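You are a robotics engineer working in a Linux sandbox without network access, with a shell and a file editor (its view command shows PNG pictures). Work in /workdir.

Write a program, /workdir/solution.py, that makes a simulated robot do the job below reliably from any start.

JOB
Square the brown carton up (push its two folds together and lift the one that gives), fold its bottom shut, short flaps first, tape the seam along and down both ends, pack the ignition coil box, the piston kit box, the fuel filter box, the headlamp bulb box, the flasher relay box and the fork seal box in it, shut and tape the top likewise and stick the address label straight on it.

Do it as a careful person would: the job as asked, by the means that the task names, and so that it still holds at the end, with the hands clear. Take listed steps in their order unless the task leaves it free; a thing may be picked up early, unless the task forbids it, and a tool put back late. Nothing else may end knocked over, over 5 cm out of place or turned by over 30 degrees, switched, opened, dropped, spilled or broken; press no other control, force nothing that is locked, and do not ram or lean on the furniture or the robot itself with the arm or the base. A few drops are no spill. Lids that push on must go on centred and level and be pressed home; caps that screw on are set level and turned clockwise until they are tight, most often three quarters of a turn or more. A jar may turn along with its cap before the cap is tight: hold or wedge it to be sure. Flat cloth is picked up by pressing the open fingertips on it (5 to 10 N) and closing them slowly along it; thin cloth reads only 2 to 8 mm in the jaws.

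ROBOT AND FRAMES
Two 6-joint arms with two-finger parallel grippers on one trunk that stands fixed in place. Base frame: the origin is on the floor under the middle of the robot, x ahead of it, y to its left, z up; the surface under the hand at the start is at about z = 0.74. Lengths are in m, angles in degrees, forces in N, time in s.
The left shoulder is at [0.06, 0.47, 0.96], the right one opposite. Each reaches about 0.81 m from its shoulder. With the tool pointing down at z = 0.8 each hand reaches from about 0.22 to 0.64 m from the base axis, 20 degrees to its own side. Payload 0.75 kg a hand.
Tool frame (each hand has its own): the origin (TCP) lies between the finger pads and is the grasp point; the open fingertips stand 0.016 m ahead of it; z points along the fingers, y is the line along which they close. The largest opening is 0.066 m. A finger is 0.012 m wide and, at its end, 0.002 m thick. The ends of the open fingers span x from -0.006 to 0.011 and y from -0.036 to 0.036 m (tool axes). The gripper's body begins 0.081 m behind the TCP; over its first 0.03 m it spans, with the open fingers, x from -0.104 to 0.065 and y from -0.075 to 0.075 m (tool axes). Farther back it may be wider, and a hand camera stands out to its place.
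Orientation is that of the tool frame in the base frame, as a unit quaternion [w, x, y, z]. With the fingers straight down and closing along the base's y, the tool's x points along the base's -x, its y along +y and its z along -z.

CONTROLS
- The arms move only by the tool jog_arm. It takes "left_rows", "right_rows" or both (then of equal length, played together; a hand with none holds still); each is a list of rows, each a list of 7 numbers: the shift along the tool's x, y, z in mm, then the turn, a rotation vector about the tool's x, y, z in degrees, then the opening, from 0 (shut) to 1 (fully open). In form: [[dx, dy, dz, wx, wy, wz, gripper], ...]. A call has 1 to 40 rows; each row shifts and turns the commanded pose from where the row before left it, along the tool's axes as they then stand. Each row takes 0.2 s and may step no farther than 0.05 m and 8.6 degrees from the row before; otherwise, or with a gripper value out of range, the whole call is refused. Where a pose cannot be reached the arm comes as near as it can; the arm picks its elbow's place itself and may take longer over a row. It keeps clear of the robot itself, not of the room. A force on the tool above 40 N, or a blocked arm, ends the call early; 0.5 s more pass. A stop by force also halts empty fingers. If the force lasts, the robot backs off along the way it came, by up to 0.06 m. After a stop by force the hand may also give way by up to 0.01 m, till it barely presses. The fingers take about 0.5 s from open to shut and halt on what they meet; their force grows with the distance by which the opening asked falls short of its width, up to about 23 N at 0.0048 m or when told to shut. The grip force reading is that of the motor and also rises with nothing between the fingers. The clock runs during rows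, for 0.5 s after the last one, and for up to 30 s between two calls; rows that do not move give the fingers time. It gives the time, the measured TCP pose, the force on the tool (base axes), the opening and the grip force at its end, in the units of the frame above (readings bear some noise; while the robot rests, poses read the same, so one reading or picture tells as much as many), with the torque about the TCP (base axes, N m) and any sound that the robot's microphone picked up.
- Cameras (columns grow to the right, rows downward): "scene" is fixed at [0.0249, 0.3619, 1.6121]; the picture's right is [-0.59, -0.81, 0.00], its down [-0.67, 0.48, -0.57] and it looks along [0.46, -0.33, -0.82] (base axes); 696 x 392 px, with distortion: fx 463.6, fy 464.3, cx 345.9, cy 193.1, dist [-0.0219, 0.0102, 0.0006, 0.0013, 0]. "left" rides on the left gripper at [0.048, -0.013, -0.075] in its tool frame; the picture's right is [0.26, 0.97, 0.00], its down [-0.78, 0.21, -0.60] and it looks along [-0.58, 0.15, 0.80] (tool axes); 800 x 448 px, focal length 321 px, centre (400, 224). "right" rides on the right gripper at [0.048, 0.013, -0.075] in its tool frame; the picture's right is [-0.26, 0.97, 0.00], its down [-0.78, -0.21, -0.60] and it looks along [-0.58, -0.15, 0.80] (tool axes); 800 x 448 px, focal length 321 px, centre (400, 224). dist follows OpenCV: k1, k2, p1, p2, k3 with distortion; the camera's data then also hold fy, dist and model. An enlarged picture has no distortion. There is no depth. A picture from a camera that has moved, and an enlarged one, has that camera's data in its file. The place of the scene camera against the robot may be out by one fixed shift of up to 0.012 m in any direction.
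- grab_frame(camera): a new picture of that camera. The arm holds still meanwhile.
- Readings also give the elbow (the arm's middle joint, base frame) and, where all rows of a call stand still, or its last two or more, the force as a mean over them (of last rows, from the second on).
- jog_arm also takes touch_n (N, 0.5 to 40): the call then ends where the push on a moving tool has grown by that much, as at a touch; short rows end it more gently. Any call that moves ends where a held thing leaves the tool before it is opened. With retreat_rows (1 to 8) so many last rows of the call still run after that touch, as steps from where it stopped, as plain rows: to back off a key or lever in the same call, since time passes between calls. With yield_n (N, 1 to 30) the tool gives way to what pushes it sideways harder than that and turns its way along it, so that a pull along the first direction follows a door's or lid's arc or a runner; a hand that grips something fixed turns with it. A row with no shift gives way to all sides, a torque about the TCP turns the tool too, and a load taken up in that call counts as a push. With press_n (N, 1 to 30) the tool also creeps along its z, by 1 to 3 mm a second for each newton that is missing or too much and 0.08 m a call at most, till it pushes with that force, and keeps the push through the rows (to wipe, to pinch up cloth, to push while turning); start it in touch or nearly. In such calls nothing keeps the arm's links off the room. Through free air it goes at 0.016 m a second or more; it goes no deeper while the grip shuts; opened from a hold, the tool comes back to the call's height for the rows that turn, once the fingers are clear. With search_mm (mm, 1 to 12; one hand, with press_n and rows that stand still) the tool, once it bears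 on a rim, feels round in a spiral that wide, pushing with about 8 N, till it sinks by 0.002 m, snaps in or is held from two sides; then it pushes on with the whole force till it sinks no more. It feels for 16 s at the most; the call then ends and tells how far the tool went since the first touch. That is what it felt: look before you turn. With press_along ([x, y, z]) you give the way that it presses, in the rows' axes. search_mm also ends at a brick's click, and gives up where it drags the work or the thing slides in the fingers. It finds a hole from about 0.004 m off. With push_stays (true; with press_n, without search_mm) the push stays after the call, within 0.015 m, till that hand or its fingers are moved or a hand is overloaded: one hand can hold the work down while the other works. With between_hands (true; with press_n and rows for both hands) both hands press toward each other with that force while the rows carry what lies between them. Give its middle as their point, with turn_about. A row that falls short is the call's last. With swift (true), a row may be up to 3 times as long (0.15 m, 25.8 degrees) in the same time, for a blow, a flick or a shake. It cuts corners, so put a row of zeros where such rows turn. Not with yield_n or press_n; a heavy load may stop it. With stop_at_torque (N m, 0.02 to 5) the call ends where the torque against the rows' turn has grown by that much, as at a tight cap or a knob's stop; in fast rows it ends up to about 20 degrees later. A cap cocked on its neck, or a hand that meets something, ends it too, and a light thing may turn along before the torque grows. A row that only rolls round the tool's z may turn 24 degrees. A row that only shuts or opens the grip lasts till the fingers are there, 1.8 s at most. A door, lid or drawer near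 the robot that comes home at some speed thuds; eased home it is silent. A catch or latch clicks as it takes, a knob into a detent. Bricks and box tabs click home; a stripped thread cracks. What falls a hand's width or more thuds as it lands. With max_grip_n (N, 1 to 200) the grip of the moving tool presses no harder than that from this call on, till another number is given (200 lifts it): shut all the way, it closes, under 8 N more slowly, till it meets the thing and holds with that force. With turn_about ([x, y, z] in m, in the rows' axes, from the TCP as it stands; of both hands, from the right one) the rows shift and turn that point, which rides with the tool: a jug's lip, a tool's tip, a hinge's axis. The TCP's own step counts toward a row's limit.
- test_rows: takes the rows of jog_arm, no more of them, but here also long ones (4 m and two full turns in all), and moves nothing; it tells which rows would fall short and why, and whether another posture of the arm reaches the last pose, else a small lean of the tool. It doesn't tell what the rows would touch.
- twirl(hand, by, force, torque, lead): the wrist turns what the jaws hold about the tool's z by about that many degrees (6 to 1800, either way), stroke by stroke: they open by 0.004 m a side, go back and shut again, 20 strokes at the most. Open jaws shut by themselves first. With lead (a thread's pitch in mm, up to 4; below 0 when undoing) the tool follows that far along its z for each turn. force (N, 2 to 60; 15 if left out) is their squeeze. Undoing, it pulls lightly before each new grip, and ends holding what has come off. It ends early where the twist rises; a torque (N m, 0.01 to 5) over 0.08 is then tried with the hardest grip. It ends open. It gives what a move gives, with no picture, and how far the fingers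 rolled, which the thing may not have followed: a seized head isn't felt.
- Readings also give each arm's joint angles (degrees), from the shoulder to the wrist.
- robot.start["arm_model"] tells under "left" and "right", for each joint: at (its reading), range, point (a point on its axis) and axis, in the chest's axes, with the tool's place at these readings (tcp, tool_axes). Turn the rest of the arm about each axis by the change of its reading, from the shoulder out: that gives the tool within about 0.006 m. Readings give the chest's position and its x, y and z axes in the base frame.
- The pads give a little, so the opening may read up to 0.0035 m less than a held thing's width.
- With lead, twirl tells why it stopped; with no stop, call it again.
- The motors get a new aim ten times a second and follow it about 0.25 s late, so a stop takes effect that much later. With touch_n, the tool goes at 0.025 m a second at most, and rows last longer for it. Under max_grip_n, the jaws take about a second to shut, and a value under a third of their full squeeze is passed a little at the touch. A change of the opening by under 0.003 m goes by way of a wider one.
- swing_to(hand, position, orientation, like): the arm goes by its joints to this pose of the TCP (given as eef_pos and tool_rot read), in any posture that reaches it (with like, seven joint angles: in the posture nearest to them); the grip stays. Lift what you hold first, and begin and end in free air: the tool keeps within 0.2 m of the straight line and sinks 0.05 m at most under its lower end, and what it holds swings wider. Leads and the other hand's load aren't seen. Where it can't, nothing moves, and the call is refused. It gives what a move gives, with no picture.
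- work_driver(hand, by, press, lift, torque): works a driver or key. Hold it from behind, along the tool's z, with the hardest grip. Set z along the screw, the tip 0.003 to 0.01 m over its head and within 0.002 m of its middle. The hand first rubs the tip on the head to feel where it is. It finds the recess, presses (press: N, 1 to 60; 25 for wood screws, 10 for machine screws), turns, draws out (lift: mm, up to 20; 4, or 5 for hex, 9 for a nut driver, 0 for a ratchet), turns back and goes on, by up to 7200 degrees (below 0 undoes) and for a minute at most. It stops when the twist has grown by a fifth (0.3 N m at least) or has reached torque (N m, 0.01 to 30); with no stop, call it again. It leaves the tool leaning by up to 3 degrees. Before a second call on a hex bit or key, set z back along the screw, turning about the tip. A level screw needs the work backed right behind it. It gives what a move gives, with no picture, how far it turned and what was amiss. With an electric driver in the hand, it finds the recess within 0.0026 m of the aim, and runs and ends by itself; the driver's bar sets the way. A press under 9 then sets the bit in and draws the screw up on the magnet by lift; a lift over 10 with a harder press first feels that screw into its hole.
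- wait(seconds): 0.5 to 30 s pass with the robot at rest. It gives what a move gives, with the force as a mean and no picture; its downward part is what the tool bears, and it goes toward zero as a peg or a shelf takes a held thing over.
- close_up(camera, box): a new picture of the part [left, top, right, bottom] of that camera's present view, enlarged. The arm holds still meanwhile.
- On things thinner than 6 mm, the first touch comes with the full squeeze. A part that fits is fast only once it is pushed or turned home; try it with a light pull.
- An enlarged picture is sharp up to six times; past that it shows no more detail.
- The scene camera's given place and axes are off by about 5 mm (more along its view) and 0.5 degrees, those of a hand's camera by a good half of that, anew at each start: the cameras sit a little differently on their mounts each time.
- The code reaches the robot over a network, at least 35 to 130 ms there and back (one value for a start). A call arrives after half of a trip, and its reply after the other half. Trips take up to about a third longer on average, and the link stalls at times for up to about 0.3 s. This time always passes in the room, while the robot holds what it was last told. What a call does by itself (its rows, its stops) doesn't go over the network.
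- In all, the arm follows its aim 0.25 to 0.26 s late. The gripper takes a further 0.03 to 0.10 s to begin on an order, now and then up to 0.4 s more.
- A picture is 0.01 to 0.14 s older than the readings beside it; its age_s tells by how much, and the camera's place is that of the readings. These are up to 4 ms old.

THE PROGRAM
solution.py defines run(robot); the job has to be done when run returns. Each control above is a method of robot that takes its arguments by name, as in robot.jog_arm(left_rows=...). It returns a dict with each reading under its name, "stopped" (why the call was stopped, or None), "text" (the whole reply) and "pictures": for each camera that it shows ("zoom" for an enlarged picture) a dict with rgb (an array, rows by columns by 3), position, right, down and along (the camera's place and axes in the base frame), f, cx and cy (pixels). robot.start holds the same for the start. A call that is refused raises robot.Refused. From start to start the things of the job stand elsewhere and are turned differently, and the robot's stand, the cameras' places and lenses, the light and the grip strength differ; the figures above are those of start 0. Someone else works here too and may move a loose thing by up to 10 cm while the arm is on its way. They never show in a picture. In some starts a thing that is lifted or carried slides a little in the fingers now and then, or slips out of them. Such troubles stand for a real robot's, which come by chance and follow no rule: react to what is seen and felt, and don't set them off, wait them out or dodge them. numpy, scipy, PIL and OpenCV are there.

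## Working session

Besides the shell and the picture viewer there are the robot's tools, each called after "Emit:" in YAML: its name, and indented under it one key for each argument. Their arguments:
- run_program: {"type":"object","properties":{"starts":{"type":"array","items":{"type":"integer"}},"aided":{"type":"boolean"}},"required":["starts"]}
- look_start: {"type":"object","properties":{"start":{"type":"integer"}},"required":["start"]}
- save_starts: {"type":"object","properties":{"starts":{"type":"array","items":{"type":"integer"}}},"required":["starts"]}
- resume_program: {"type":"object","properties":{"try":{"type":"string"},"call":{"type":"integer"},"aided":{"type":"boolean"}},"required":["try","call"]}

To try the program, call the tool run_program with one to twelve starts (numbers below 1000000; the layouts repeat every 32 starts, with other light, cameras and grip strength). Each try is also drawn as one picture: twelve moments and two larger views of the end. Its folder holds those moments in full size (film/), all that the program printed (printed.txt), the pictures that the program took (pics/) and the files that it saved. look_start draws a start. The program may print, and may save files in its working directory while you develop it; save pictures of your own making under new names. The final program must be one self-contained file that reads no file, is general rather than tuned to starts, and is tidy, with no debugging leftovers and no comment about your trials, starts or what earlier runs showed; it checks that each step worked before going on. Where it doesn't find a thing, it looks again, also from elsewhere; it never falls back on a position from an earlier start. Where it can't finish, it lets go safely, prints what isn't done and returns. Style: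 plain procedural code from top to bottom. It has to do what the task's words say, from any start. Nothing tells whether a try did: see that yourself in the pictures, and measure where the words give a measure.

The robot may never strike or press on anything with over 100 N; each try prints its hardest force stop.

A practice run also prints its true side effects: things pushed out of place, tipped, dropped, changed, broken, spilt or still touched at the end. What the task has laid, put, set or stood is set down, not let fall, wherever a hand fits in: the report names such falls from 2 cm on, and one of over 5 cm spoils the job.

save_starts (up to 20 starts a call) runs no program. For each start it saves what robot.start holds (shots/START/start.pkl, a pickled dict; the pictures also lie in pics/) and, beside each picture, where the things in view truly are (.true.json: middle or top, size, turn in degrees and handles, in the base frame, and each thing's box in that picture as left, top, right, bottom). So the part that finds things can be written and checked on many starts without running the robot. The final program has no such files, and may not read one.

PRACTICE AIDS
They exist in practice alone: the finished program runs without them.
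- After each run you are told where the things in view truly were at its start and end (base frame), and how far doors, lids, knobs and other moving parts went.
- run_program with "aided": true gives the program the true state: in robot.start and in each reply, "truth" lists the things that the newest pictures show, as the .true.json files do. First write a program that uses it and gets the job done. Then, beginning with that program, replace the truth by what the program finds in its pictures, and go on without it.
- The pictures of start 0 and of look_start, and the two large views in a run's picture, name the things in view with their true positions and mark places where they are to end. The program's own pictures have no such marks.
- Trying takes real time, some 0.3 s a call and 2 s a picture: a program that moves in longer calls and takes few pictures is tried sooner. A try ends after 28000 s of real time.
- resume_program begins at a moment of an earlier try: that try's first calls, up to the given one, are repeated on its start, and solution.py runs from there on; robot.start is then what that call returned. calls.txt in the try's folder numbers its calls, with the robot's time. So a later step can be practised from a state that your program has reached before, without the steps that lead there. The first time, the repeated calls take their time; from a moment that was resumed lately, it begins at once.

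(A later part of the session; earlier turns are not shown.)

```bash
cd /workdir; ls; ls src exp tools; wc -l src/*; cat src/kin.py src/geom.py
```

```text
exp
old
pics
runs
shots
solution.py
src
start0
tools
view
exp:
e1.py
e10.py
e11.py
e12.py
e13.py
e14.py
e15.py
e16.py
e17.py
e18.py
e19.py
e2.py
e20.py
e21.py
e22.py
e23.py
e24.py
e25.py
e26.py
e27.py
e28.py
e29.py
e3.py
e30.py
e31.py
e32.py
e33.py
e4.py
e5.py
e6.py
e7.py
e8.py
e9.py
lib0.py
lib1.py
lib2.py
lib3.py

src:
base0.py
carton.py
dev.py
geom.py
kin.py
move.py
pack.py
see0.py
shut.py
tape.py

tools:
ba0.py
fit0.py
kin0.py
kp.py
kp2.py
lag.py
lag2.py
lag3.py
lag4.py
lag5.py
lag6.py
m.sh
mk.sh
mock.py
montage.py
out.sh
show.sh
   25 src/base0.py
   53 src/carton.py
   75 src/dev.py
   11 src/geom.py
   85 src/kin.py
  236 src/move.py
   71 src/pack.py
   39 src/see0.py
   81 src/shut.py
   93 src/tape.py
  769 total
import time, pickle, re
import numpy as np
import cv2
from scipy.spatial.transform import Rotation as Rot

HANDS = ('left', 'right')
SHOULDER = {'left': np.array([0.06, 0.47, 0.96]), 'right': np.array([0.06, -0.47, 0.96])}
JOINT_SIGN = {'left': np.array([-1, 1, 1, -1, 1, -1]), 'right': np.ones(6)}
JOINT_LOW = np.radians([-175, -104, -88, -175, -105, -175])
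JOINT_HIGH = np.radians([175, 70, 88, 175, 126, 175])
UPPER_ARM = np.array([0.05955, 0.0, 0.3])
FOREARM, WRIST_TO_TCP = 0.3, 0.1998
TOOL_AT_ZERO = np.array([[0.0, 0, 1], [0, 1, 0], [-1, 0, 0]])
EX, EY, EZ = np.eye(3)
S = {}

def unit(v):
    v = np.asarray(v, float)
    return v / np.linalg.norm(v)

def rx(a):
    c, s = np.cos(a), np.sin(a)
    return np.array([[1, 0, 0], [0, c, -s], [0, s, c]])

def ry(a):
    c, s = np.cos(a), np.sin(a)
    return np.array([[c, 0, s], [0, 1, 0], [-s, 0, c]])

def rz(a):
    c, s = np.cos(a), np.sin(a)
    return np.array([[c, -s, 0], [s, c, 0], [0, 0, 1]])

def rotvec(v):
    return cv2.Rodrigues(np.asarray(v, float))[0]

def logrot(R):
    return Rot.from_matrix(R).as_rotvec()

def tool(z, x):
    z = unit(z)
    x = unit(np.asarray(x, float) - z * (np.asarray(x, float) @ z))
    return np.column_stack([x, np.cross(z, x), z])

def chain(hand, q):
    R1 = rz(q[0]); R2 = R1 @ ry(q[1]); R3 = R2 @ ry(q[2]); R4 = R3 @ rx(q[3]); R5 = R4 @ ry(q[4]); R6 = R5 @ rx(q[5])
    shoulder = SHOULDER[hand]
    elbow = shoulder + R2 @ UPPER_ARM
    wrist = elbow + R3[:, 0] * FOREARM
    points = np.array([shoulder, shoulder, elbow, wrist, wrist, wrist])
    axes = np.array([EZ, R1[:, 1], R1[:, 1], R3[:, 0], R4[:, 1], R5[:, 0]])
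    return wrist + R5[:, 0] * WRIST_TO_TCP, R6 @ TOOL_AT_ZERO, points, axes

def fk(hand, q):
    return chain(hand, q)[:2]

def jacobian(hand, q):
    p, R, points, axes = chain(hand, q)
    return np.vstack([np.cross(axes, p - points).T, axes.T])

def ik(hand, p, R, near):
    w = p - R[:, 2] * WRIST_TO_TCP - SHOULDER[hand]
    upper = np.linalg.norm(UPPER_ARM)
    r, d = np.hypot(w[0], w[1]), np.linalg.norm(w)
    if d > upper + FOREARM - 0.002:
        return None
    q1 = np.arctan2(w[1], w[0])
    rise = np.arctan2(w[2], r) + np.arccos((upper ** 2 + d * d - FOREARM ** 2) / (2 * upper * d))
    q2 = np.arctan2(UPPER_ARM[2], UPPER_ARM[0]) - rise
    q3 = -np.arctan2(w[2] - upper * np.sin(rise), r - upper * np.cos(rise)) - q2
    M = (rz(q1) @ ry(q2 + q3)).T @ R @ TOOL_AT_ZERO.T
    options = []
    for s in (1, -1):
        q = np.array([q1, q2, q3, np.arctan2(s * M[1, 0], -s * M[2, 0]), s * np.arccos(np.clip(M[0, 0], -1, 1)), np.arctan2(s * M[0, 1], s * M[0, 2])])
        options.append(near + (q - near + np.pi) % (2 * np.pi) - np.pi)
    return min(options, key=lambda q: np.abs(q - near).sum())

def margin(q):
    return -9.0 if q is None else np.degrees(min((q - JOINT_LOW).min(), (JOINT_HIGH - q).min()))

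def quat_mat(q):
    return Rot.from_quat([q[1], q[2], q[3], q[0]]).as_matrix()

def read_joints(hand, reply):
    a = np.array(reply[hand + '_joint angles'], float)[[0, 1, 3, 4, 5, 6]]
    return np.radians(a - [0, 0, 90, 0, 0, 0]) * JOINT_SIGN[hand]

def spheres(hand, q, width):
    p, R, points, axes = chain(hand, q)
    balls = [(x, s * (width / 2 + y), z, r) for s in (-1, 1) for x, y, z, r in
             ((0.0025, 0.002, 0.012, 0.005), (0.002, 0.007, -0.003, 0.009), (0.001, 0.013, -0.026, 0.014), (0, 0.02, -0.056, 0.021))]
    balls += [(0, y, -0.098, 0.021) for y in (-0.052, -0.026, 0, 0.026, 0.052)]
    balls += [(-0.08, 0, -0.112, 0.029), (-0.045, 0, -0.115, 0.02), (0.052, -0.013 * np.sign(SHOULDER[hand][1]), -0.08, 0.016),
              (0, 0, -0.13, 0.033), (0, 0, -0.165, 0.033), (0, 0, -0.2, 0.036)]
    balls = np.vstack([balls, S['load'][hand]])
    arm = [points[3] + (points[2] - points[3]) * t for t in (0.2, 0.4, 0.6, 0.8, 1.0)]
    return np.vstack([p + balls[:, :3] @ R.T, arm]), np.append(balls[:, 3], [0.036] * 5)
```

```bash
cd /workdir; cat src/move.py src/dev.py
```

```text
MAX_OPENING = 0.066
TABLE = 0.74
STIFFNESS = np.array([64.0, 400, 340, 38, 60, 15])
FULL_REACH = 0.6
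CLUTTER_TOP, SIDE_WALL, BACK_CARD, CARD_TOP = 0.81, -0.55, 0.64, 1.05

class Trouble(Exception):
    pass

def begin(robot):
    S['robot'], S['solids'], S['load'] = robot, [], {h: np.zeros((0, 4)) for h in HANDS}
    S['offset'] = {h: np.zeros(6) for h in HANDS}
    S['grip'] = {h: 1.0 for h in HANDS}
    S['weight'] = {h: (0.0, np.zeros(3)) for h in HANDS}
    S['contact'] = {h: np.array([0.0025, 0, 0.016]) for h in HANDS}
    S['aim'], S['cmd'], S['lag'], S['q'], S['push'] = {}, {}, {}, {}, {}
    take_reply(robot.start)
    for h in HANDS:
        aim_here(h)

def take_reply(reply):
    S['reply'] = reply
    for h in HANDS:
        listed = read_joints(h, reply)
        solved = ik(h, np.array(reply[h + '_eef_pos']), quat_mat(reply[h + '_tool_rot']), listed)
        S['q'][h] = listed if solved is None or np.abs(solved - listed).max() > 0.004 else solved
    return reply

def sag_and_friction(hand, q):
    p, R, points, axes = chain(hand, q)
    lever = lambda x: np.einsum('ij,ij->i', np.cross(x - points, -EZ), axes)
    g = 0.5 * (lever(points[2]) * [0, 1, 0, 0, 0, 0] + lever(points[3]) + lever(p))
    sag = g * [0, -1.8, -1.0, -4.5, -3.2, 0] - [0, 0, 0.15, 0, 0, 0]
    weight, middle = S['weight'][hand]
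    return np.radians(sag) - weight * lever(p + R @ middle) / STIFFNESS, np.radians([0.15, 0.22 + abs(g[1]), 0.48, 0.27, 0.28, 0.2])

def aim_here(hand):
    S['aim'][hand] = S['q'][hand].copy()
    S['cmd'][hand] = S['q'][hand].copy()
    S['lag'][hand], S['push'][hand] = np.zeros(6), np.zeros(3)

def compliance(hand, q):
    p, R, points, axes = chain(hand, q + S['offset'][hand])
    return np.cross(axes, p + R @ S['contact'][hand] - points) / STIFFNESS[:, None]

def command(hand):
    q = S['aim'][hand]
    return np.clip(q + S['lag'][hand] + compliance(hand, q) @ S['push'][hand] + sag_and_friction(hand, q)[0], JOINT_LOW, JOINT_HIGH)

def resync(hand):
    q = command(hand)
    p, R = fk(hand, q)
    angles = np.insert(np.degrees(q * JOINT_SIGN[hand]) + [0, 0, 90, 0, 0, 0], 2, 0.0)
    try:
        take_reply(S['robot'].swing_to(hand=hand, position=p.tolist(), orientation=Rot.from_matrix(R).as_quat()[[3, 0, 1, 2]].tolist(), like=angles.tolist()))
    except S['robot'].Refused:
        q = S['q'][hand].copy(); note('resync refused', hand)
    S['cmd'][hand] = q

def pose(hand):
    return fk(hand, S['q'][hand] + S['offset'][hand])

def aimed(hand):
    return fk(hand, S['aim'][hand] + S['offset'][hand])

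def between(a, b, t):
    return a[0] + (b[0] - a[0]) * t, a[1] @ rotvec(logrot(a[1].T @ b[1]) * t)

def joint_path(hand, poses):
    q = S['aim'][hand] + S['offset'][hand]
    path = []
    for p, R in poses:
        q = ik(hand, p, R, q)
        if margin(q) < -0.5:
            raise Trouble('%s hand cannot reach %s %s %s' % (hand, np.round(p, 3), np.round(R.T, 2).tolist(), q if q is None else np.degrees(q).round()))
        path.append(q - S['offset'][hand])
    return path

def rows_between(hand, a, b, parts=1):
    a, b = fk(hand, a), fk(hand, b)
    poses = [between(a, b, i / parts) for i in range(parts + 1)]
    return [[float(v) for v in (*R0.T @ (p1 - p0) * 1000, *np.degrees(logrot(R0.T @ R1)), S['grip'][hand])] for (p0, R0), (p1, R1) in zip(poses, poses[1:])]

def send(rows, **options):
    """Plays the rows; gives None, or the number of the row in which the robot stopped."""
    total = len(next(iter(rows.values())))
    size = int(np.ceil(total / np.ceil(total / 40)))
    for first in range(0, total, size):
        reply = take_reply(S['robot'].jog_arm(**{h + '_rows': r[first:first + size] for h, r in rows.items()}, **options))
        why = reply['stopped'] or ''.join(re.findall(r'.*out of reach.*', reply['text']))
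        if why:
            note('stopped', why[:150]) #dev
            S['stop'] = why
            for h in rows:
                aim_here(h)
            for h in HANDS:
                resync(h)
            row = re.search(r'row (\d+)', why)
            return first + (int(row.group(1)) - 1 if row else 0)

def play(paths, grips=None, push=None, again=True, **options):
    commands, rows, step_of_row = {}, {h: [] for h in paths}, []
    grips = grips or {h: [S['grip'][h]] * len(path) for h, path in paths.items()}
    for h, path in paths.items():
        commands[h] = [S['cmd'][h]]
        first, last = S['push'][h], (push or {}).get(h, np.zeros(3))
        for k, q in enumerate(path):
            friction = sag_and_friction(h, q)[1]
            S['push'][h] = first + (last - first) * min(1, (k + 1) / min(len(path), 6))
            S['lag'][h] = np.clip(S['lag'][h] + (q - S['aim'][h]) * 3, -friction, friction)
            S['aim'][h] = q
            commands[h].append(command(h))
        S['cmd'][h] = commands[h][-1]
    for k in range(len(next(iter(paths.values())))):
        steps = [(fk(h, c[k]), fk(h, c[k + 1])) for h, c in commands.items()]
        parts = 1 + int(max(max(np.linalg.norm(b[0] - a[0]) / 0.048, np.degrees(np.linalg.norm(logrot(a[1].T @ b[1]))) / 8.4) for a, b in steps))
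        step_of_row += [k] * parts
        for h in paths:
            S['grip'][h] = grips[h][k]
            rows[h] += rows_between(h, commands[h][k], commands[h][k + 1], parts)
    row = send(rows, **options)
    if row is None or 'as was asked' in S['stop']:
        return row is None
    if 'left the' in S['stop'] or not again:
        raise Trouble(S['stop'])
    k = step_of_row[min(row, len(step_of_row) - 1)]
    lead_in = {h: list(np.linspace(S['aim'][h], path[k], 6)[1:]) for h, path in paths.items()}
    rest = {h: lead_in[h] + [q for a, b in zip(path[k:], path[k + 1:]) for q in ((a + b) / 2, b)] for h, path in paths.items()}
    return play(rest, {h: [g[k]] * 5 + list(np.repeat(g[k + 1:], 2)) for h, g in grips.items()}, push, again=False, **options)

def move(left=None, right=None, speed=0.2, **options):
    goals = {h: g if isinstance(g, list) else [g] for h, g in zip(HANDS, (left, right)) if g is not None}
    poses, grips = {h: [] for h in goals}, {h: [] for h in goals}
    last = {h: aimed(h) for h in goals}
    grip = dict(S['grip'])
    for k in range(max(len(g) for g in goals.values())):
        step = {h: g[min(k, len(g) - 1)] for h, g in goals.items()}
        n = max(max(np.linalg.norm(w[0] - last[h][0]) / (0.2 * speed),
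                    np.degrees(np.linalg.norm(logrot(last[h][1].T @ w[1]))) / min(7.5, 60 * speed)) for h, w in step.items())
        n = max(1, int(np.ceil(n - 1e-6)))
        for h, w in step.items():
            grip[h] = w[2] if len(w) > 2 else grip[h]
            poses[h] += [between(last[h], (np.array(w[0], float), w[1]), (i + 1) / n) for i in range(n)]
            grips[h] += [grip[h]] * n
            last[h] = (np.array(w[0], float), w[1])
    return play({h: joint_path(h, poses[h]) for h in goals}, grips, **options)

def room(hand, q, waypoints):
    least = margin(q)
    for a, b in zip(waypoints, waypoints[1:]):
        for t in np.linspace(0.1, 1, 10):
            if least > -1:
                q = ik(hand, *between(a, b, t), q)
                least = min(least, margin(q))
    return least

def gaps(hand, q, other):
    centres, radii = spheres(hand, q, S['grip'][hand] * MAX_OPENING)
    found = [(centres[:, 2] - radii).min() - CLUTTER_TOP, (centres[:, 1] - radii).min() - SIDE_WALL,
             np.maximum(BACK_CARD - centres[:, 0] - radii, centres[:, 2] - radii - CARD_TOP).min(),
             (np.linalg.norm(centres[:, None] - other[0], axis=2) - radii[:, None] - other[1]).min() - 0.02,
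             2 * (FULL_REACH - np.linalg.norm(chain(hand, q)[2][3] - SHOULDER[hand]))]
    for middle, axes, half in S['solids']:
        beyond = np.abs((centres - middle) @ axes) - half
        found.append((np.linalg.norm(np.maximum(beyond, 0), axis=1) + np.minimum(beyond.max(axis=1), 0) - radii).min())
    return np.array(found)

def joint_steps(corners, step):
    return [a + (b - a) * t for a, b in zip(corners, corners[1:]) for t in np.linspace(0, 1, 2 + int(np.abs(b - a).max() / step))[1:]]

def route(hand, start, goal):
    name = HANDS[hand == 'left']
    other = spheres(name, S['aim'][name] + S['offset'][name], S['grip'][name] * MAX_OPENING)
    ends = [(q, gaps(hand, q, other) - 0.003) for q in (start, goal)]
    reach = np.array([0.5, 0.5, 0.4, 0.15, 0.2, 0.08])
    def free(corners):
        steps = joint_steps(corners, 0.06)
        for q in steps[len(steps) // 2::4] + steps:
            need = np.minimum.reduce([np.minimum(0.02, gap + 0.12 * np.linalg.norm((q - end) * reach)) for end, gap in ends])
            if (gaps(hand, q, other) < need).any():
                return False
        return True
    if free([start, goal]):
        return [start, goal]
    dice = np.random.default_rng(0)
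    for spread in (0.15, 0.25, 0.4, 0.6, 0.8):
        for shares in ([0.5], [0.2, 0.8]):
            options = [[start] + [np.clip(start + (goal - start) * t + dice.normal(0, spread, 6) - [0, spread, 0, 0, 0, 0], JOINT_LOW + 0.1, JOINT_HIGH - 0.1)
                                  for t in shares] + [goal] for _ in range(120)]
            for corners in sorted(options, key=lambda c: np.linalg.norm(np.diff(c, axis=0) * reach, axis=1).sum()):
                if free(corners):
                    return corners
    raise Trouble('no free way for the %s hand' % hand)

def swing(left=None, right=None, speed=1.0):
    for hand, goal in zip(HANDS, (left, right)):
        if goal is None:
            continue
        waypoints = goal if isinstance(goal, list) else [goal]
        start = S['aim'][hand] + S['offset'][hand]
        q = ik(hand, *waypoints[0][:2], start)
        if q is None:
            raise Trouble('%s hand cannot reach %s' % (hand, np.round(waypoints[0][0], 3)))
        options = [(q + np.pi) % (2 * np.pi) - np.pi for q in (q, q * [1, 1, 1, 1, -1, 1] + [0, 0, 0, np.pi, 0, np.pi])]
        end = max(options, key=lambda q: min(room(hand, q, waypoints), 10) * 5 - np.degrees(np.abs(q - start).max()) * 0.1)
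        path = [q - S['offset'][hand] for q in joint_steps(route(hand, start, end), 0.09 * speed)]
        opening = waypoints[0][2] if len(waypoints[0]) > 2 else S['grip'][hand]
        if not play({hand: path}, {hand: [S['grip'][hand]] * (len(path) - 1) + [opening]}):
            return False
    return True

def grip(left=None, right=None, rows=3, **options):
    goals = {h: g for h, g in zip(HANDS, (left, right)) if g is not None}
    return play({h: [S['aim'][h]] * rows for h in goals}, {h: [g] * rows for h, g in goals.items()}, **options)

def settle(*hands, tolerance=0.0015, tries=3):
    for _ in range(tries):
        off = [h for h in hands if tolerance < np.linalg.norm(pose(h)[0] - aimed(h)[0]) < 0.02]
        if not off:
            return
        rows = {}
        for h in off:
            sag, friction = sag_and_friction(h, S['aim'][h])
            error = S['aim'][h] - S['q'][h]
            held = S['cmd'][h] - S['q'][h] - sag
            push = np.where(held * error > 0, np.maximum(np.abs(held), 0.7 * friction), 0.85 * friction) * np.sign(error)
            cmd = np.where(np.abs(error) > 0.001, S['aim'][h] + sag + push, S['cmd'][h])
            rows[h] = rows_between(h, S['cmd'][h], cmd)
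            S['cmd'][h], S['lag'][h] = cmd, np.clip(cmd - S['aim'][h] - sag, -friction, friction)
        if send(rows) is not None:
            return

def felt(hand):
    q = S['q'][hand]
    return np.linalg.lstsq(compliance(hand, q), S['cmd'][hand] - q - S['lag'][hand] - sag_and_friction(hand, q)[0], rcond=None)[0]

np.set_printoptions(precision=3, suppress=True, linewidth=200)
def A(*v): return np.array(v, float)
def note(*a):
    with open('log.txt', 'a') as f: print('%.0f' % S['reply']['t'], *a, file=f)
class Counting:
    def __init__(s, robot, n=0): s.r, s.n, s.start, s.Refused, s.truth = robot, n, robot.start, robot.Refused, robot.start.get('truth', [])
    def __getattr__(s, name):
        f = getattr(s.r, name)
        def call(**k):
            s.n += 1; r = f(**k); s.truth = r.get('truth', s.truth)
            for line in r.get('text', '').split('\n'):
                if re.search('sound|heard|microph', line): note('SOUND', line[:150])
            for h in HANDS:
                if h + '_force' in r and np.linalg.norm(r[h + '_force']) > 24 and name == 'jog_arm' and h + '_rows' in k: note('READS', h, r[h + '_force'], 'stretch %.3f' % np.linalg.norm(chain(h, read_joints(h, r))[2][3] - SHOULDER[h]))
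            return r
        return call
MOCK = lambda: type(S['robot'].r).__name__ == 'Mock'
def truth():
    T = {t['name'].replace('brown carton ', ''): t for t in S['robot'].truth}
    S.setdefault('seen', {}).update(T)
    return T
def snap(cam='scene', at=None, half=0.2, tag=''):
    robot = S['robot']
    if at is None:
        pic = robot.grab_frame(camera=cam)['pictures'][cam]
    else:
        pic = S.get('scenepic') if cam == 'scene' and 'scenepic' in S else robot.grab_frame(camera=cam)['pictures'][cam]
        if cam == 'scene': S['scenepic'] = pic
        d = np.array(at) - pic['position']; z = d @ pic['along']
        u, v = pic['cx'] + pic['f'] * (d @ pic['right']) / z, pic['cy'] + pic['f'] * (d @ pic['down']) / z
        w = abs(half * pic['f'] / z); H, W = pic['rgb'].shape[:2]; u, v = np.clip(u, 0, W), np.clip(v, 0, H)
        pic = robot.close_up(camera=cam, box=[int(max(0, u - w * 1.5)), int(max(0, v - w * 0.85)), int(min(W, u + w * 1.5)), int(min(H, v + w * 0.85))])['pictures']['zoom']
    S['nsnap'] = S.get('nsnap', 0) + 1
    cv2.imwrite('s%03d_%s.jpg' % (S['nsnap'], tag.replace(' ', '_')), pic['rgb'][:, :, ::-1])
    return pic
def checkpoint(name):
    pickle.dump(dict({k: v for k, v in S.items() if k not in ('robot',)}, calls=S['robot'].n), open('ck_%s.pkl' % name, 'wb')); note('CHECKPOINT', name, 'call', S['robot'].n)
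def restore(robot, path):
    S.update(pickle.load(open(path, 'rb'))); S['robot'] = Counting(robot, S['calls']); S['nsnap'] = 0
    if MOCK():
        for h in HANDS: robot.T[h] = fk(h, S['cmd'][h]); robot.q[h] = S['cmd'][h]
    else: take_reply(robot.start)
KNOWN = {0: ([0.4228, 0.3604], [0.79, -0.74, 0.79, -1.81, -1.32, -2.49], [-1.49, -0.45, 0.18, 4.81, -1.11, -3.25]),
         1: ([0.4031, 0.308], [-0.87, 0, 0, 1.39, -0.86, -5], [0.15, -0.13, 0.18, -1.67, 0.46, -0.65]),
         3: ([0.464, 0.3803], [0, 0, 0, 0.06, -0.22, 0.68], [-1.09, -0.14, -0.25, 2.64, 0, 0.52]),
         5: ([0.4366, 0.3826], [0.47, -0.73, 0.25, -1.63, -0.5, 2.86], [-0.16, -0.29, -0.38, 0.04, 1.12, -1.37])}
def begin_known(robot, k=None, left=1.0, right=1.0):
    begin(Counting(robot)); S['grip'].update(left=left, right=right)
    S['k'] = k = k if k is not None else min(KNOWN, key=lambda k: np.linalg.norm(A(*KNOWN[k][0]) - robot.start['left_eef_pos'][:2]))
    S['offset'] = {'left': np.radians(KNOWN[k][1]), 'right': np.radians(KNOWN[k][2])}
    for h in HANDS: resync(h)
def show(*names):
    for n in names:
        for k, t in truth().items():
            if n in k: note('  ', k, {a: b for a, b in t.items() if a not in ('name', 'box', 'size')})
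def flaps_now():
    return {''.join(w[0] for w in n.split()[:2]): t['now'] for n, t in truth().items() if 'now' in t and ('flap' in n or 'wall' in n)}
def rep(tag, hands=HANDS, pic=False):
    if pic is not False: snap(tag=tag) if pic is True else snap(at=pic, half=0.2, tag=tag)
    r = S['reply']; c = truth().get('brown carton'); I = lambda v: str(np.round(v).astype(int).tolist()).replace(',', '')
    note(tag, ' '.join('%s e%s F%s w%.0f' % (h[0], I((pose(h)[0] - aimed(h)[0]) * 1e3), I(felt(h)), r[h + '_grip_width'] * 1e3) for h in hands),
         c and (c['centre'], c['yaw'], c['tilt']), ' '.join('%s%d' % kv for kv in flaps_now().items() if abs(kv[1]) > 1 and kv[0] not in ('lw', 'bw')))
def mock_free(*names):
    if MOCK(): S['robot'].r.obst = {i: b for i, b in S['panels'].items() if i not in names}
def dbg(hand, waypoints):
    import sys
    q0 = ik(hand, *waypoints[0][:2], np.zeros(6))
    for q in (q0, q0 * [1, 1, 1, 1, -1, 1] + [0, 0, 0, np.pi, 0, np.pi]):
        q = (q + np.pi) % (2 * np.pi) - np.pi; out = [np.degrees(q).round().astype(int).tolist()]
        for a, b in zip(waypoints, waypoints[1:]):
            for t in np.linspace(0.1, 1, 10):
                q = None if q is None else ik(hand, *between(a[:2], b[:2], t), q)
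            out.append(None if q is None else np.degrees(q).round().astype(int).tolist())
        print('test line', hand, str(out).replace(', ', ' '), file=sys.stderr)
```

```bash
cd /workdir; cat src/carton.py src/see0.py src/shut.py
```

```text
HL, HW, HH, FLAP, BOARD = 0.11, 0.075, 0.0505, 0.075, 0.0035
ROLLER, NOSE, ROLLER_RADIUS = np.array([0.235, -0.033, 0.0]), np.array([0.245, 0, -0.029]), 0.012

def sind(a):
    return np.sin(np.radians(a))

def cosd(a):
    return np.cos(np.radians(a))

def turned(axis, degrees):
    return rotvec(np.asarray(axis, float) * np.radians(degrees))

def tip(p, R, opening=0):
    return p - R @ [0.0025, 0, 0.016], R, opening

def shifted(goal, by):
    return (goal[0] + by, *goal[1:])

def carton_frame():
    rim, B = S['carton']
    return rim, B[:, 0], B[:, 1]

def keep_clear_of_carton(near=0, far=0, left=0, right=0):
    rim, U, N = carton_frame()
    S['solids'] = [(rim - EZ * 0.09, S['carton'][1], np.array([HL + BOARD, HW + BOARD, 0.09]))]
    for out, reach, half, angle in ((U, HL, HW, near), (-U, HL, HW, far), (-N, HW, HL, left), (N, HW, HL, right)):
        along, side = EZ * cosd(angle) - out * sind(angle), np.cross(out, EZ)
        S['solids'].append((rim + out * reach + along * FLAP / 2, np.column_stack([side, along, np.cross(side, along)]), np.array([half, FLAP / 2, 0.002])))
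    S['panels'] = dict(zip(('body', 'near', 'far', 'left', 'right'), S['solids'])); mock_free() #dev

def brace(hand, out=0.0, z=-0.019, carton=None):
    """Open fingertips against an end wall: the left hand's on the near one, the right hand's on the far one."""
    rim, B = carton or S['carton']
    if hand == 'left':
        return tip(rim + B @ [HL + 0.007 + out, 0, z], B @ tool([-sind(38), 0, -cosd(38)], EX), 1)
    return tip(rim + B @ [-HL - 0.007 - out, 0, z], B @ turned(EX, -18) @ tool([sind(33), 0, -cosd(33)], -EX), 1)

def slide_carton(up, place, yaw, squeeze):
    see_carton(up)
    rim, U, N = carton_frame()
    keep_clear_of_carton()
    goal = (np.append(place, rim[2]), rz(np.radians(yaw)))
    for hand in HANDS[::-1]:
        swing(**{hand: [brace(hand, 0.025, -0.011), brace(hand, carton=goal)]})
    mock_free('near', 'far', 'left', 'right', 'body') #dev
    move(**{h: brace(h, 0.003) for h in HANDS}, speed=0.08)
    for t in (0, 0.33, 0.67, 1):
        stage = between(S['carton'], goal, t)
        move(**{h: brace(h, carton=stage) for h in HANDS}, speed=0.05, push={'left': -stage[1][:, 0] * squeeze, 'right': stage[1][:, 0] * squeeze})
        rep('slide') #dev
    S['carton'] = goal
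    move(**{h: [brace(h), brace(h, 0.015), brace(h, 0.025, -0.011)] for h in HANDS}, speed=0.06)

def see_carton(up):
    """truth stand-in: rim centre and axes of the standing carton"""
    if MOCK(): return
    snap(); T = truth(); c = T.get('brown carton')
    if c is None:
        note('carton not in truth', list(T)); return
    th = [180 - t['now'] if 'back' in n else t['now'] for n, t in T.items() if 'wall' in n and 'now' in t]; th = th[0] if th else S.get('th', 90); S['th'] = th
    u = A(cosd(c['yaw']), sind(c['yaw']), 0); n = np.cross(u, EZ * up)
    o = A(*c['centre']) + n * (HW + BOARD / 2) + u * HW * cosd(th)
    yaw = (c['yaw'] - 145 + 90) % 180 - 90 + 145
    S['carton'] = (o + EZ * HH, rz(np.radians(yaw)))
def see_gun():
    x, y, a = {0: (0.333, -0.301, 3), 1: (0.364, -0.336, 7), 3: (0.33, -0.345, 0), 5: (0.319, -0.292, -6)}[S['k']]
    if not MOCK():
        snap(); 'red tape gun' in truth() or snap('right')
    g = truth().get('red tape gun')
    if g and not MOCK(): (x, y, _), a = g['handles'][0], g['yaw']
    return A(x, y, 0.769), rz(np.radians(a))
def gun_in_hand(look=True):
    if look and not MOCK():
        snap(); 'red tape gun' in truth() or snap('right')
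    g = truth().get('red tape gun')
    if MOCK() or g is None and 'gun' not in S: hh, d = A(-0.012, 0, -0.033), A(0.064, -0.018, 0.069)
    elif g is None: return S['gun']
    else:
        h = A(*g['handles'][0]); p, R = pose('right'); d = R.T @ (A(*g['centre']) - h); hh = R.T @ (h - p)
    f0 = unit(d * [1, 0, 1]); w0 = -EY; a = np.arcsin((d @ w0) / np.linalg.norm(d)) - np.arctan2(0.018, 0.0935)
    f = f0 * np.cos(a) + w0 * np.sin(a); w = w0 * np.cos(a) - f0 * np.sin(a)
    S['inhand'] = 'hh%s incl %.0f pry %.0f' % ((hh * 1e3).round().astype(int), np.degrees(np.arctan2(f0[0], f0[2])), np.degrees(a))
    return hh + f * 0.235 - w * 0.033, np.column_stack([f, w, np.cross(f, w)])
def see_box(name):
    if not MOCK(): snap(); name in truth() or snap('left')
    t = truth().get(name) or S['seen'][name]
    return A(*t['centre']), np.radians(t['yaw'])
def see_label():
    if not MOCK(): snap()
    t = truth().get('address label') or S['seen']['address label']
    return A(*t['centre']), np.radians(t['yaw'])

def fold_short_flaps(up):
    lever = 0.045
    for hand, other, s in (('left', 'right', 1), ('right', 'left', -1)):
        see_carton(up)
        rim, U, N = carton_frame()
        hinge = rim - EZ * 0.003

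        def pad(angle, shift=0.0):
            lean = 20 - 7 * np.clip((angle - 30) / 60, 0, 1)
            R = turned(N, 12 * (s > 0)) @ tool(-EZ * cosd(lean) + N * s * sind(lean), -N * s)
            return tip(hinge + U * (shift + s * (HL - 0.0015 - lever * sind(angle) + 0.0055 * cosd(angle))) + EZ * (lever * cosd(angle) + BOARD * sind(angle))
                       + N * s * 0.022 * np.clip(angle / 60, 0.3, 1), R)

        keep_clear_of_carton(near=70 * (s < 0))
        swing(**{other: [brace(other, 0.025, -0.011), brace(other)]})
        swing(**{hand: [pad(-20, s * 0.018), pad(125)]})
        mock_free('near', 'far') #dev
        move(**{hand: pad(-20), other: brace(other)}, speed=0.08)
        shift = 0.0
        for angle in (0, 25, 50, 75, 100, 125):
            force = (0.15 + 0.0006 * angle) / lever * (0.6 if angle < 10 else 1)
            move(**{hand: [pad(angle - 12, shift), pad(angle, shift)], other: brace(other)}, speed=0.05,
                 push={hand: -(U * s * cosd(angle) + EZ * sind(angle)) * force, other: U * s * max(0, cosd(angle)) * force * 0.8})
            shift = (pose(other)[0] - aimed(other)[0]) @ U
            rep('fold %d' % angle) #dev
        take_reply(S['robot'].wait(seconds=3))
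        rep('folded', pic=rim) #dev
        move(**{hand: [pad(100, shift), shifted(pad(65, shift), EZ * 0.005), shifted(pad(30, shift + s * 0.02), EZ * 0.01)],
                other: [brace(other), brace(other, 0.015), brace(other, 0.025, -0.011)]}, speed=0.1)
        rep('released', pic=True) #dev

def on_long_flap(hand, angle, over, pitch, lift=0.0, shift=0.0):
    rim, U, N = carton_frame()
    inward, along, skew = (N, 0.05, 20) if hand == 'left' else (-N, -0.035, -22)
    R = tool((inward * cosd(skew) - U * sind(skew)) * cosd(pitch) - EZ * sind(pitch), -EZ)
    p = rim + EZ * lift + U * along + inward * (shift - HW) + turned(np.cross(EZ, inward), angle) @ (EZ * (FLAP + min(over, 0)) - inward * BOARD)
    return p - R @ [0.0085 + 0.194 * max(over, 0), 0, 0.016 - max(over, 0)], R, 0

def holding(skew, pitch, opening, across):
    rim, U, N = carton_frame()
    R = tool((N * cosd(skew) - U * sind(skew)) * cosd(pitch) - EZ * sind(pitch), -EZ)
    return rim + EZ * BOARD + U * 0.062 + N * across - R @ [0.0085, opening * MAX_OPENING / 2, 0.016], R, opening

def press_long_flap(hand, steps):
    inward = carton_frame()[2] * (1 if hand == 'left' else -1)
    for angle, over, pitch, force in steps:
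        move(**{hand: on_long_flap(hand, angle, over, pitch)}, speed=0.06, push={hand: -EZ * force + inward * 2 * (angle < 70)})
        rep('%s %d' % (hand, angle)) #dev

def fold_long_flaps(up):
    see_carton(up)
    rim, U, N = carton_frame()
    flap = on_long_flap
    wedge = tip(rim + N * 0.028, tool(-N * cosd(72) - EZ * sind(72), -EZ), 1)
    across = holding(70, 50, 0.6, -0.02)
    by_the_edge = [(angle, 0.018, pitch, force) for angle, pitch, force in ((0, 0, 7), (15, 0, 11), (30, 0, 12), (45, 3, 10), (62, 14, 8))]
    keep_clear_of_carton(near=70, far=70)
    swing(right=shifted(wedge, EZ * 0.05), left=[flap('left', 0, 0.03, 0, 0.02), flap('left', 90, -0.012, 30), across])
    mock_free('near', 'far', 'left') #dev
    move(right=shifted(wedge, EZ * 0.03), left=flap('left', 0, 0.02, 0, 0.002), speed=0.1)
    move(right=shifted(wedge, -EZ * 0.008), speed=0.04, push={'right': -EZ * 6})
    rep('shorts down', pic=True) #dev
    press_long_flap('left', by_the_edge)
    move(left=[flap('left', 45, 0.018, 3, 0.002), flap('left', 25, 0.018, 0, 0.012), flap('left', 10, 0.0, 20, 0.012, -0.012), flap('left', 15, -0.017, 35)], speed=0.1)
    press_long_flap('left', [(angle, -0.017, 35, force) for angle, force in ((35, 3), (55, 5), (75, 7), (90, 13))])
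    grip(right=0.4)
    move(right=shifted(wedge[:2], EZ * 0.06 + N * 0.01 - U * 0.01), speed=0.1)
    rep('out', pic=True) #dev
    keep_clear_of_carton(90, 90, 90)
    mock_free('near', 'far', 'left', 'body') #dev
    swing(right=[flap('right', 0, 0.03, 0, 0.02), flap('right', 84, 0.018, 35)])
    mock_free('near', 'far', 'left', 'body', 'right') #dev
    move(right=flap('right', 0, 0.02, 0, 0.002), speed=0.06)
    press_long_flap('right', by_the_edge + [(74, 0.018, 26, 9), (84, 0.018, 36, 14)])
    move(left=[flap('left', 90, -0.017, 35, 0.02), shifted(across, EZ * 0.02), shifted(across, EZ * 0.006)], speed=0.1)
    move(left=across, speed=0.04, push={'left': -EZ * 20})
    move(right=[shifted(flap('right', 84, 0.018, 36), EZ * 0.02), flap('right', 90, -0.02, 36, 0.08)], speed=0.1)
    keep_clear_of_carton(90, 90, 90, 90)
    mock_free('near', 'far', 'left', 'body', 'right') #dev
    rep('held', pic=rim) #dev
```

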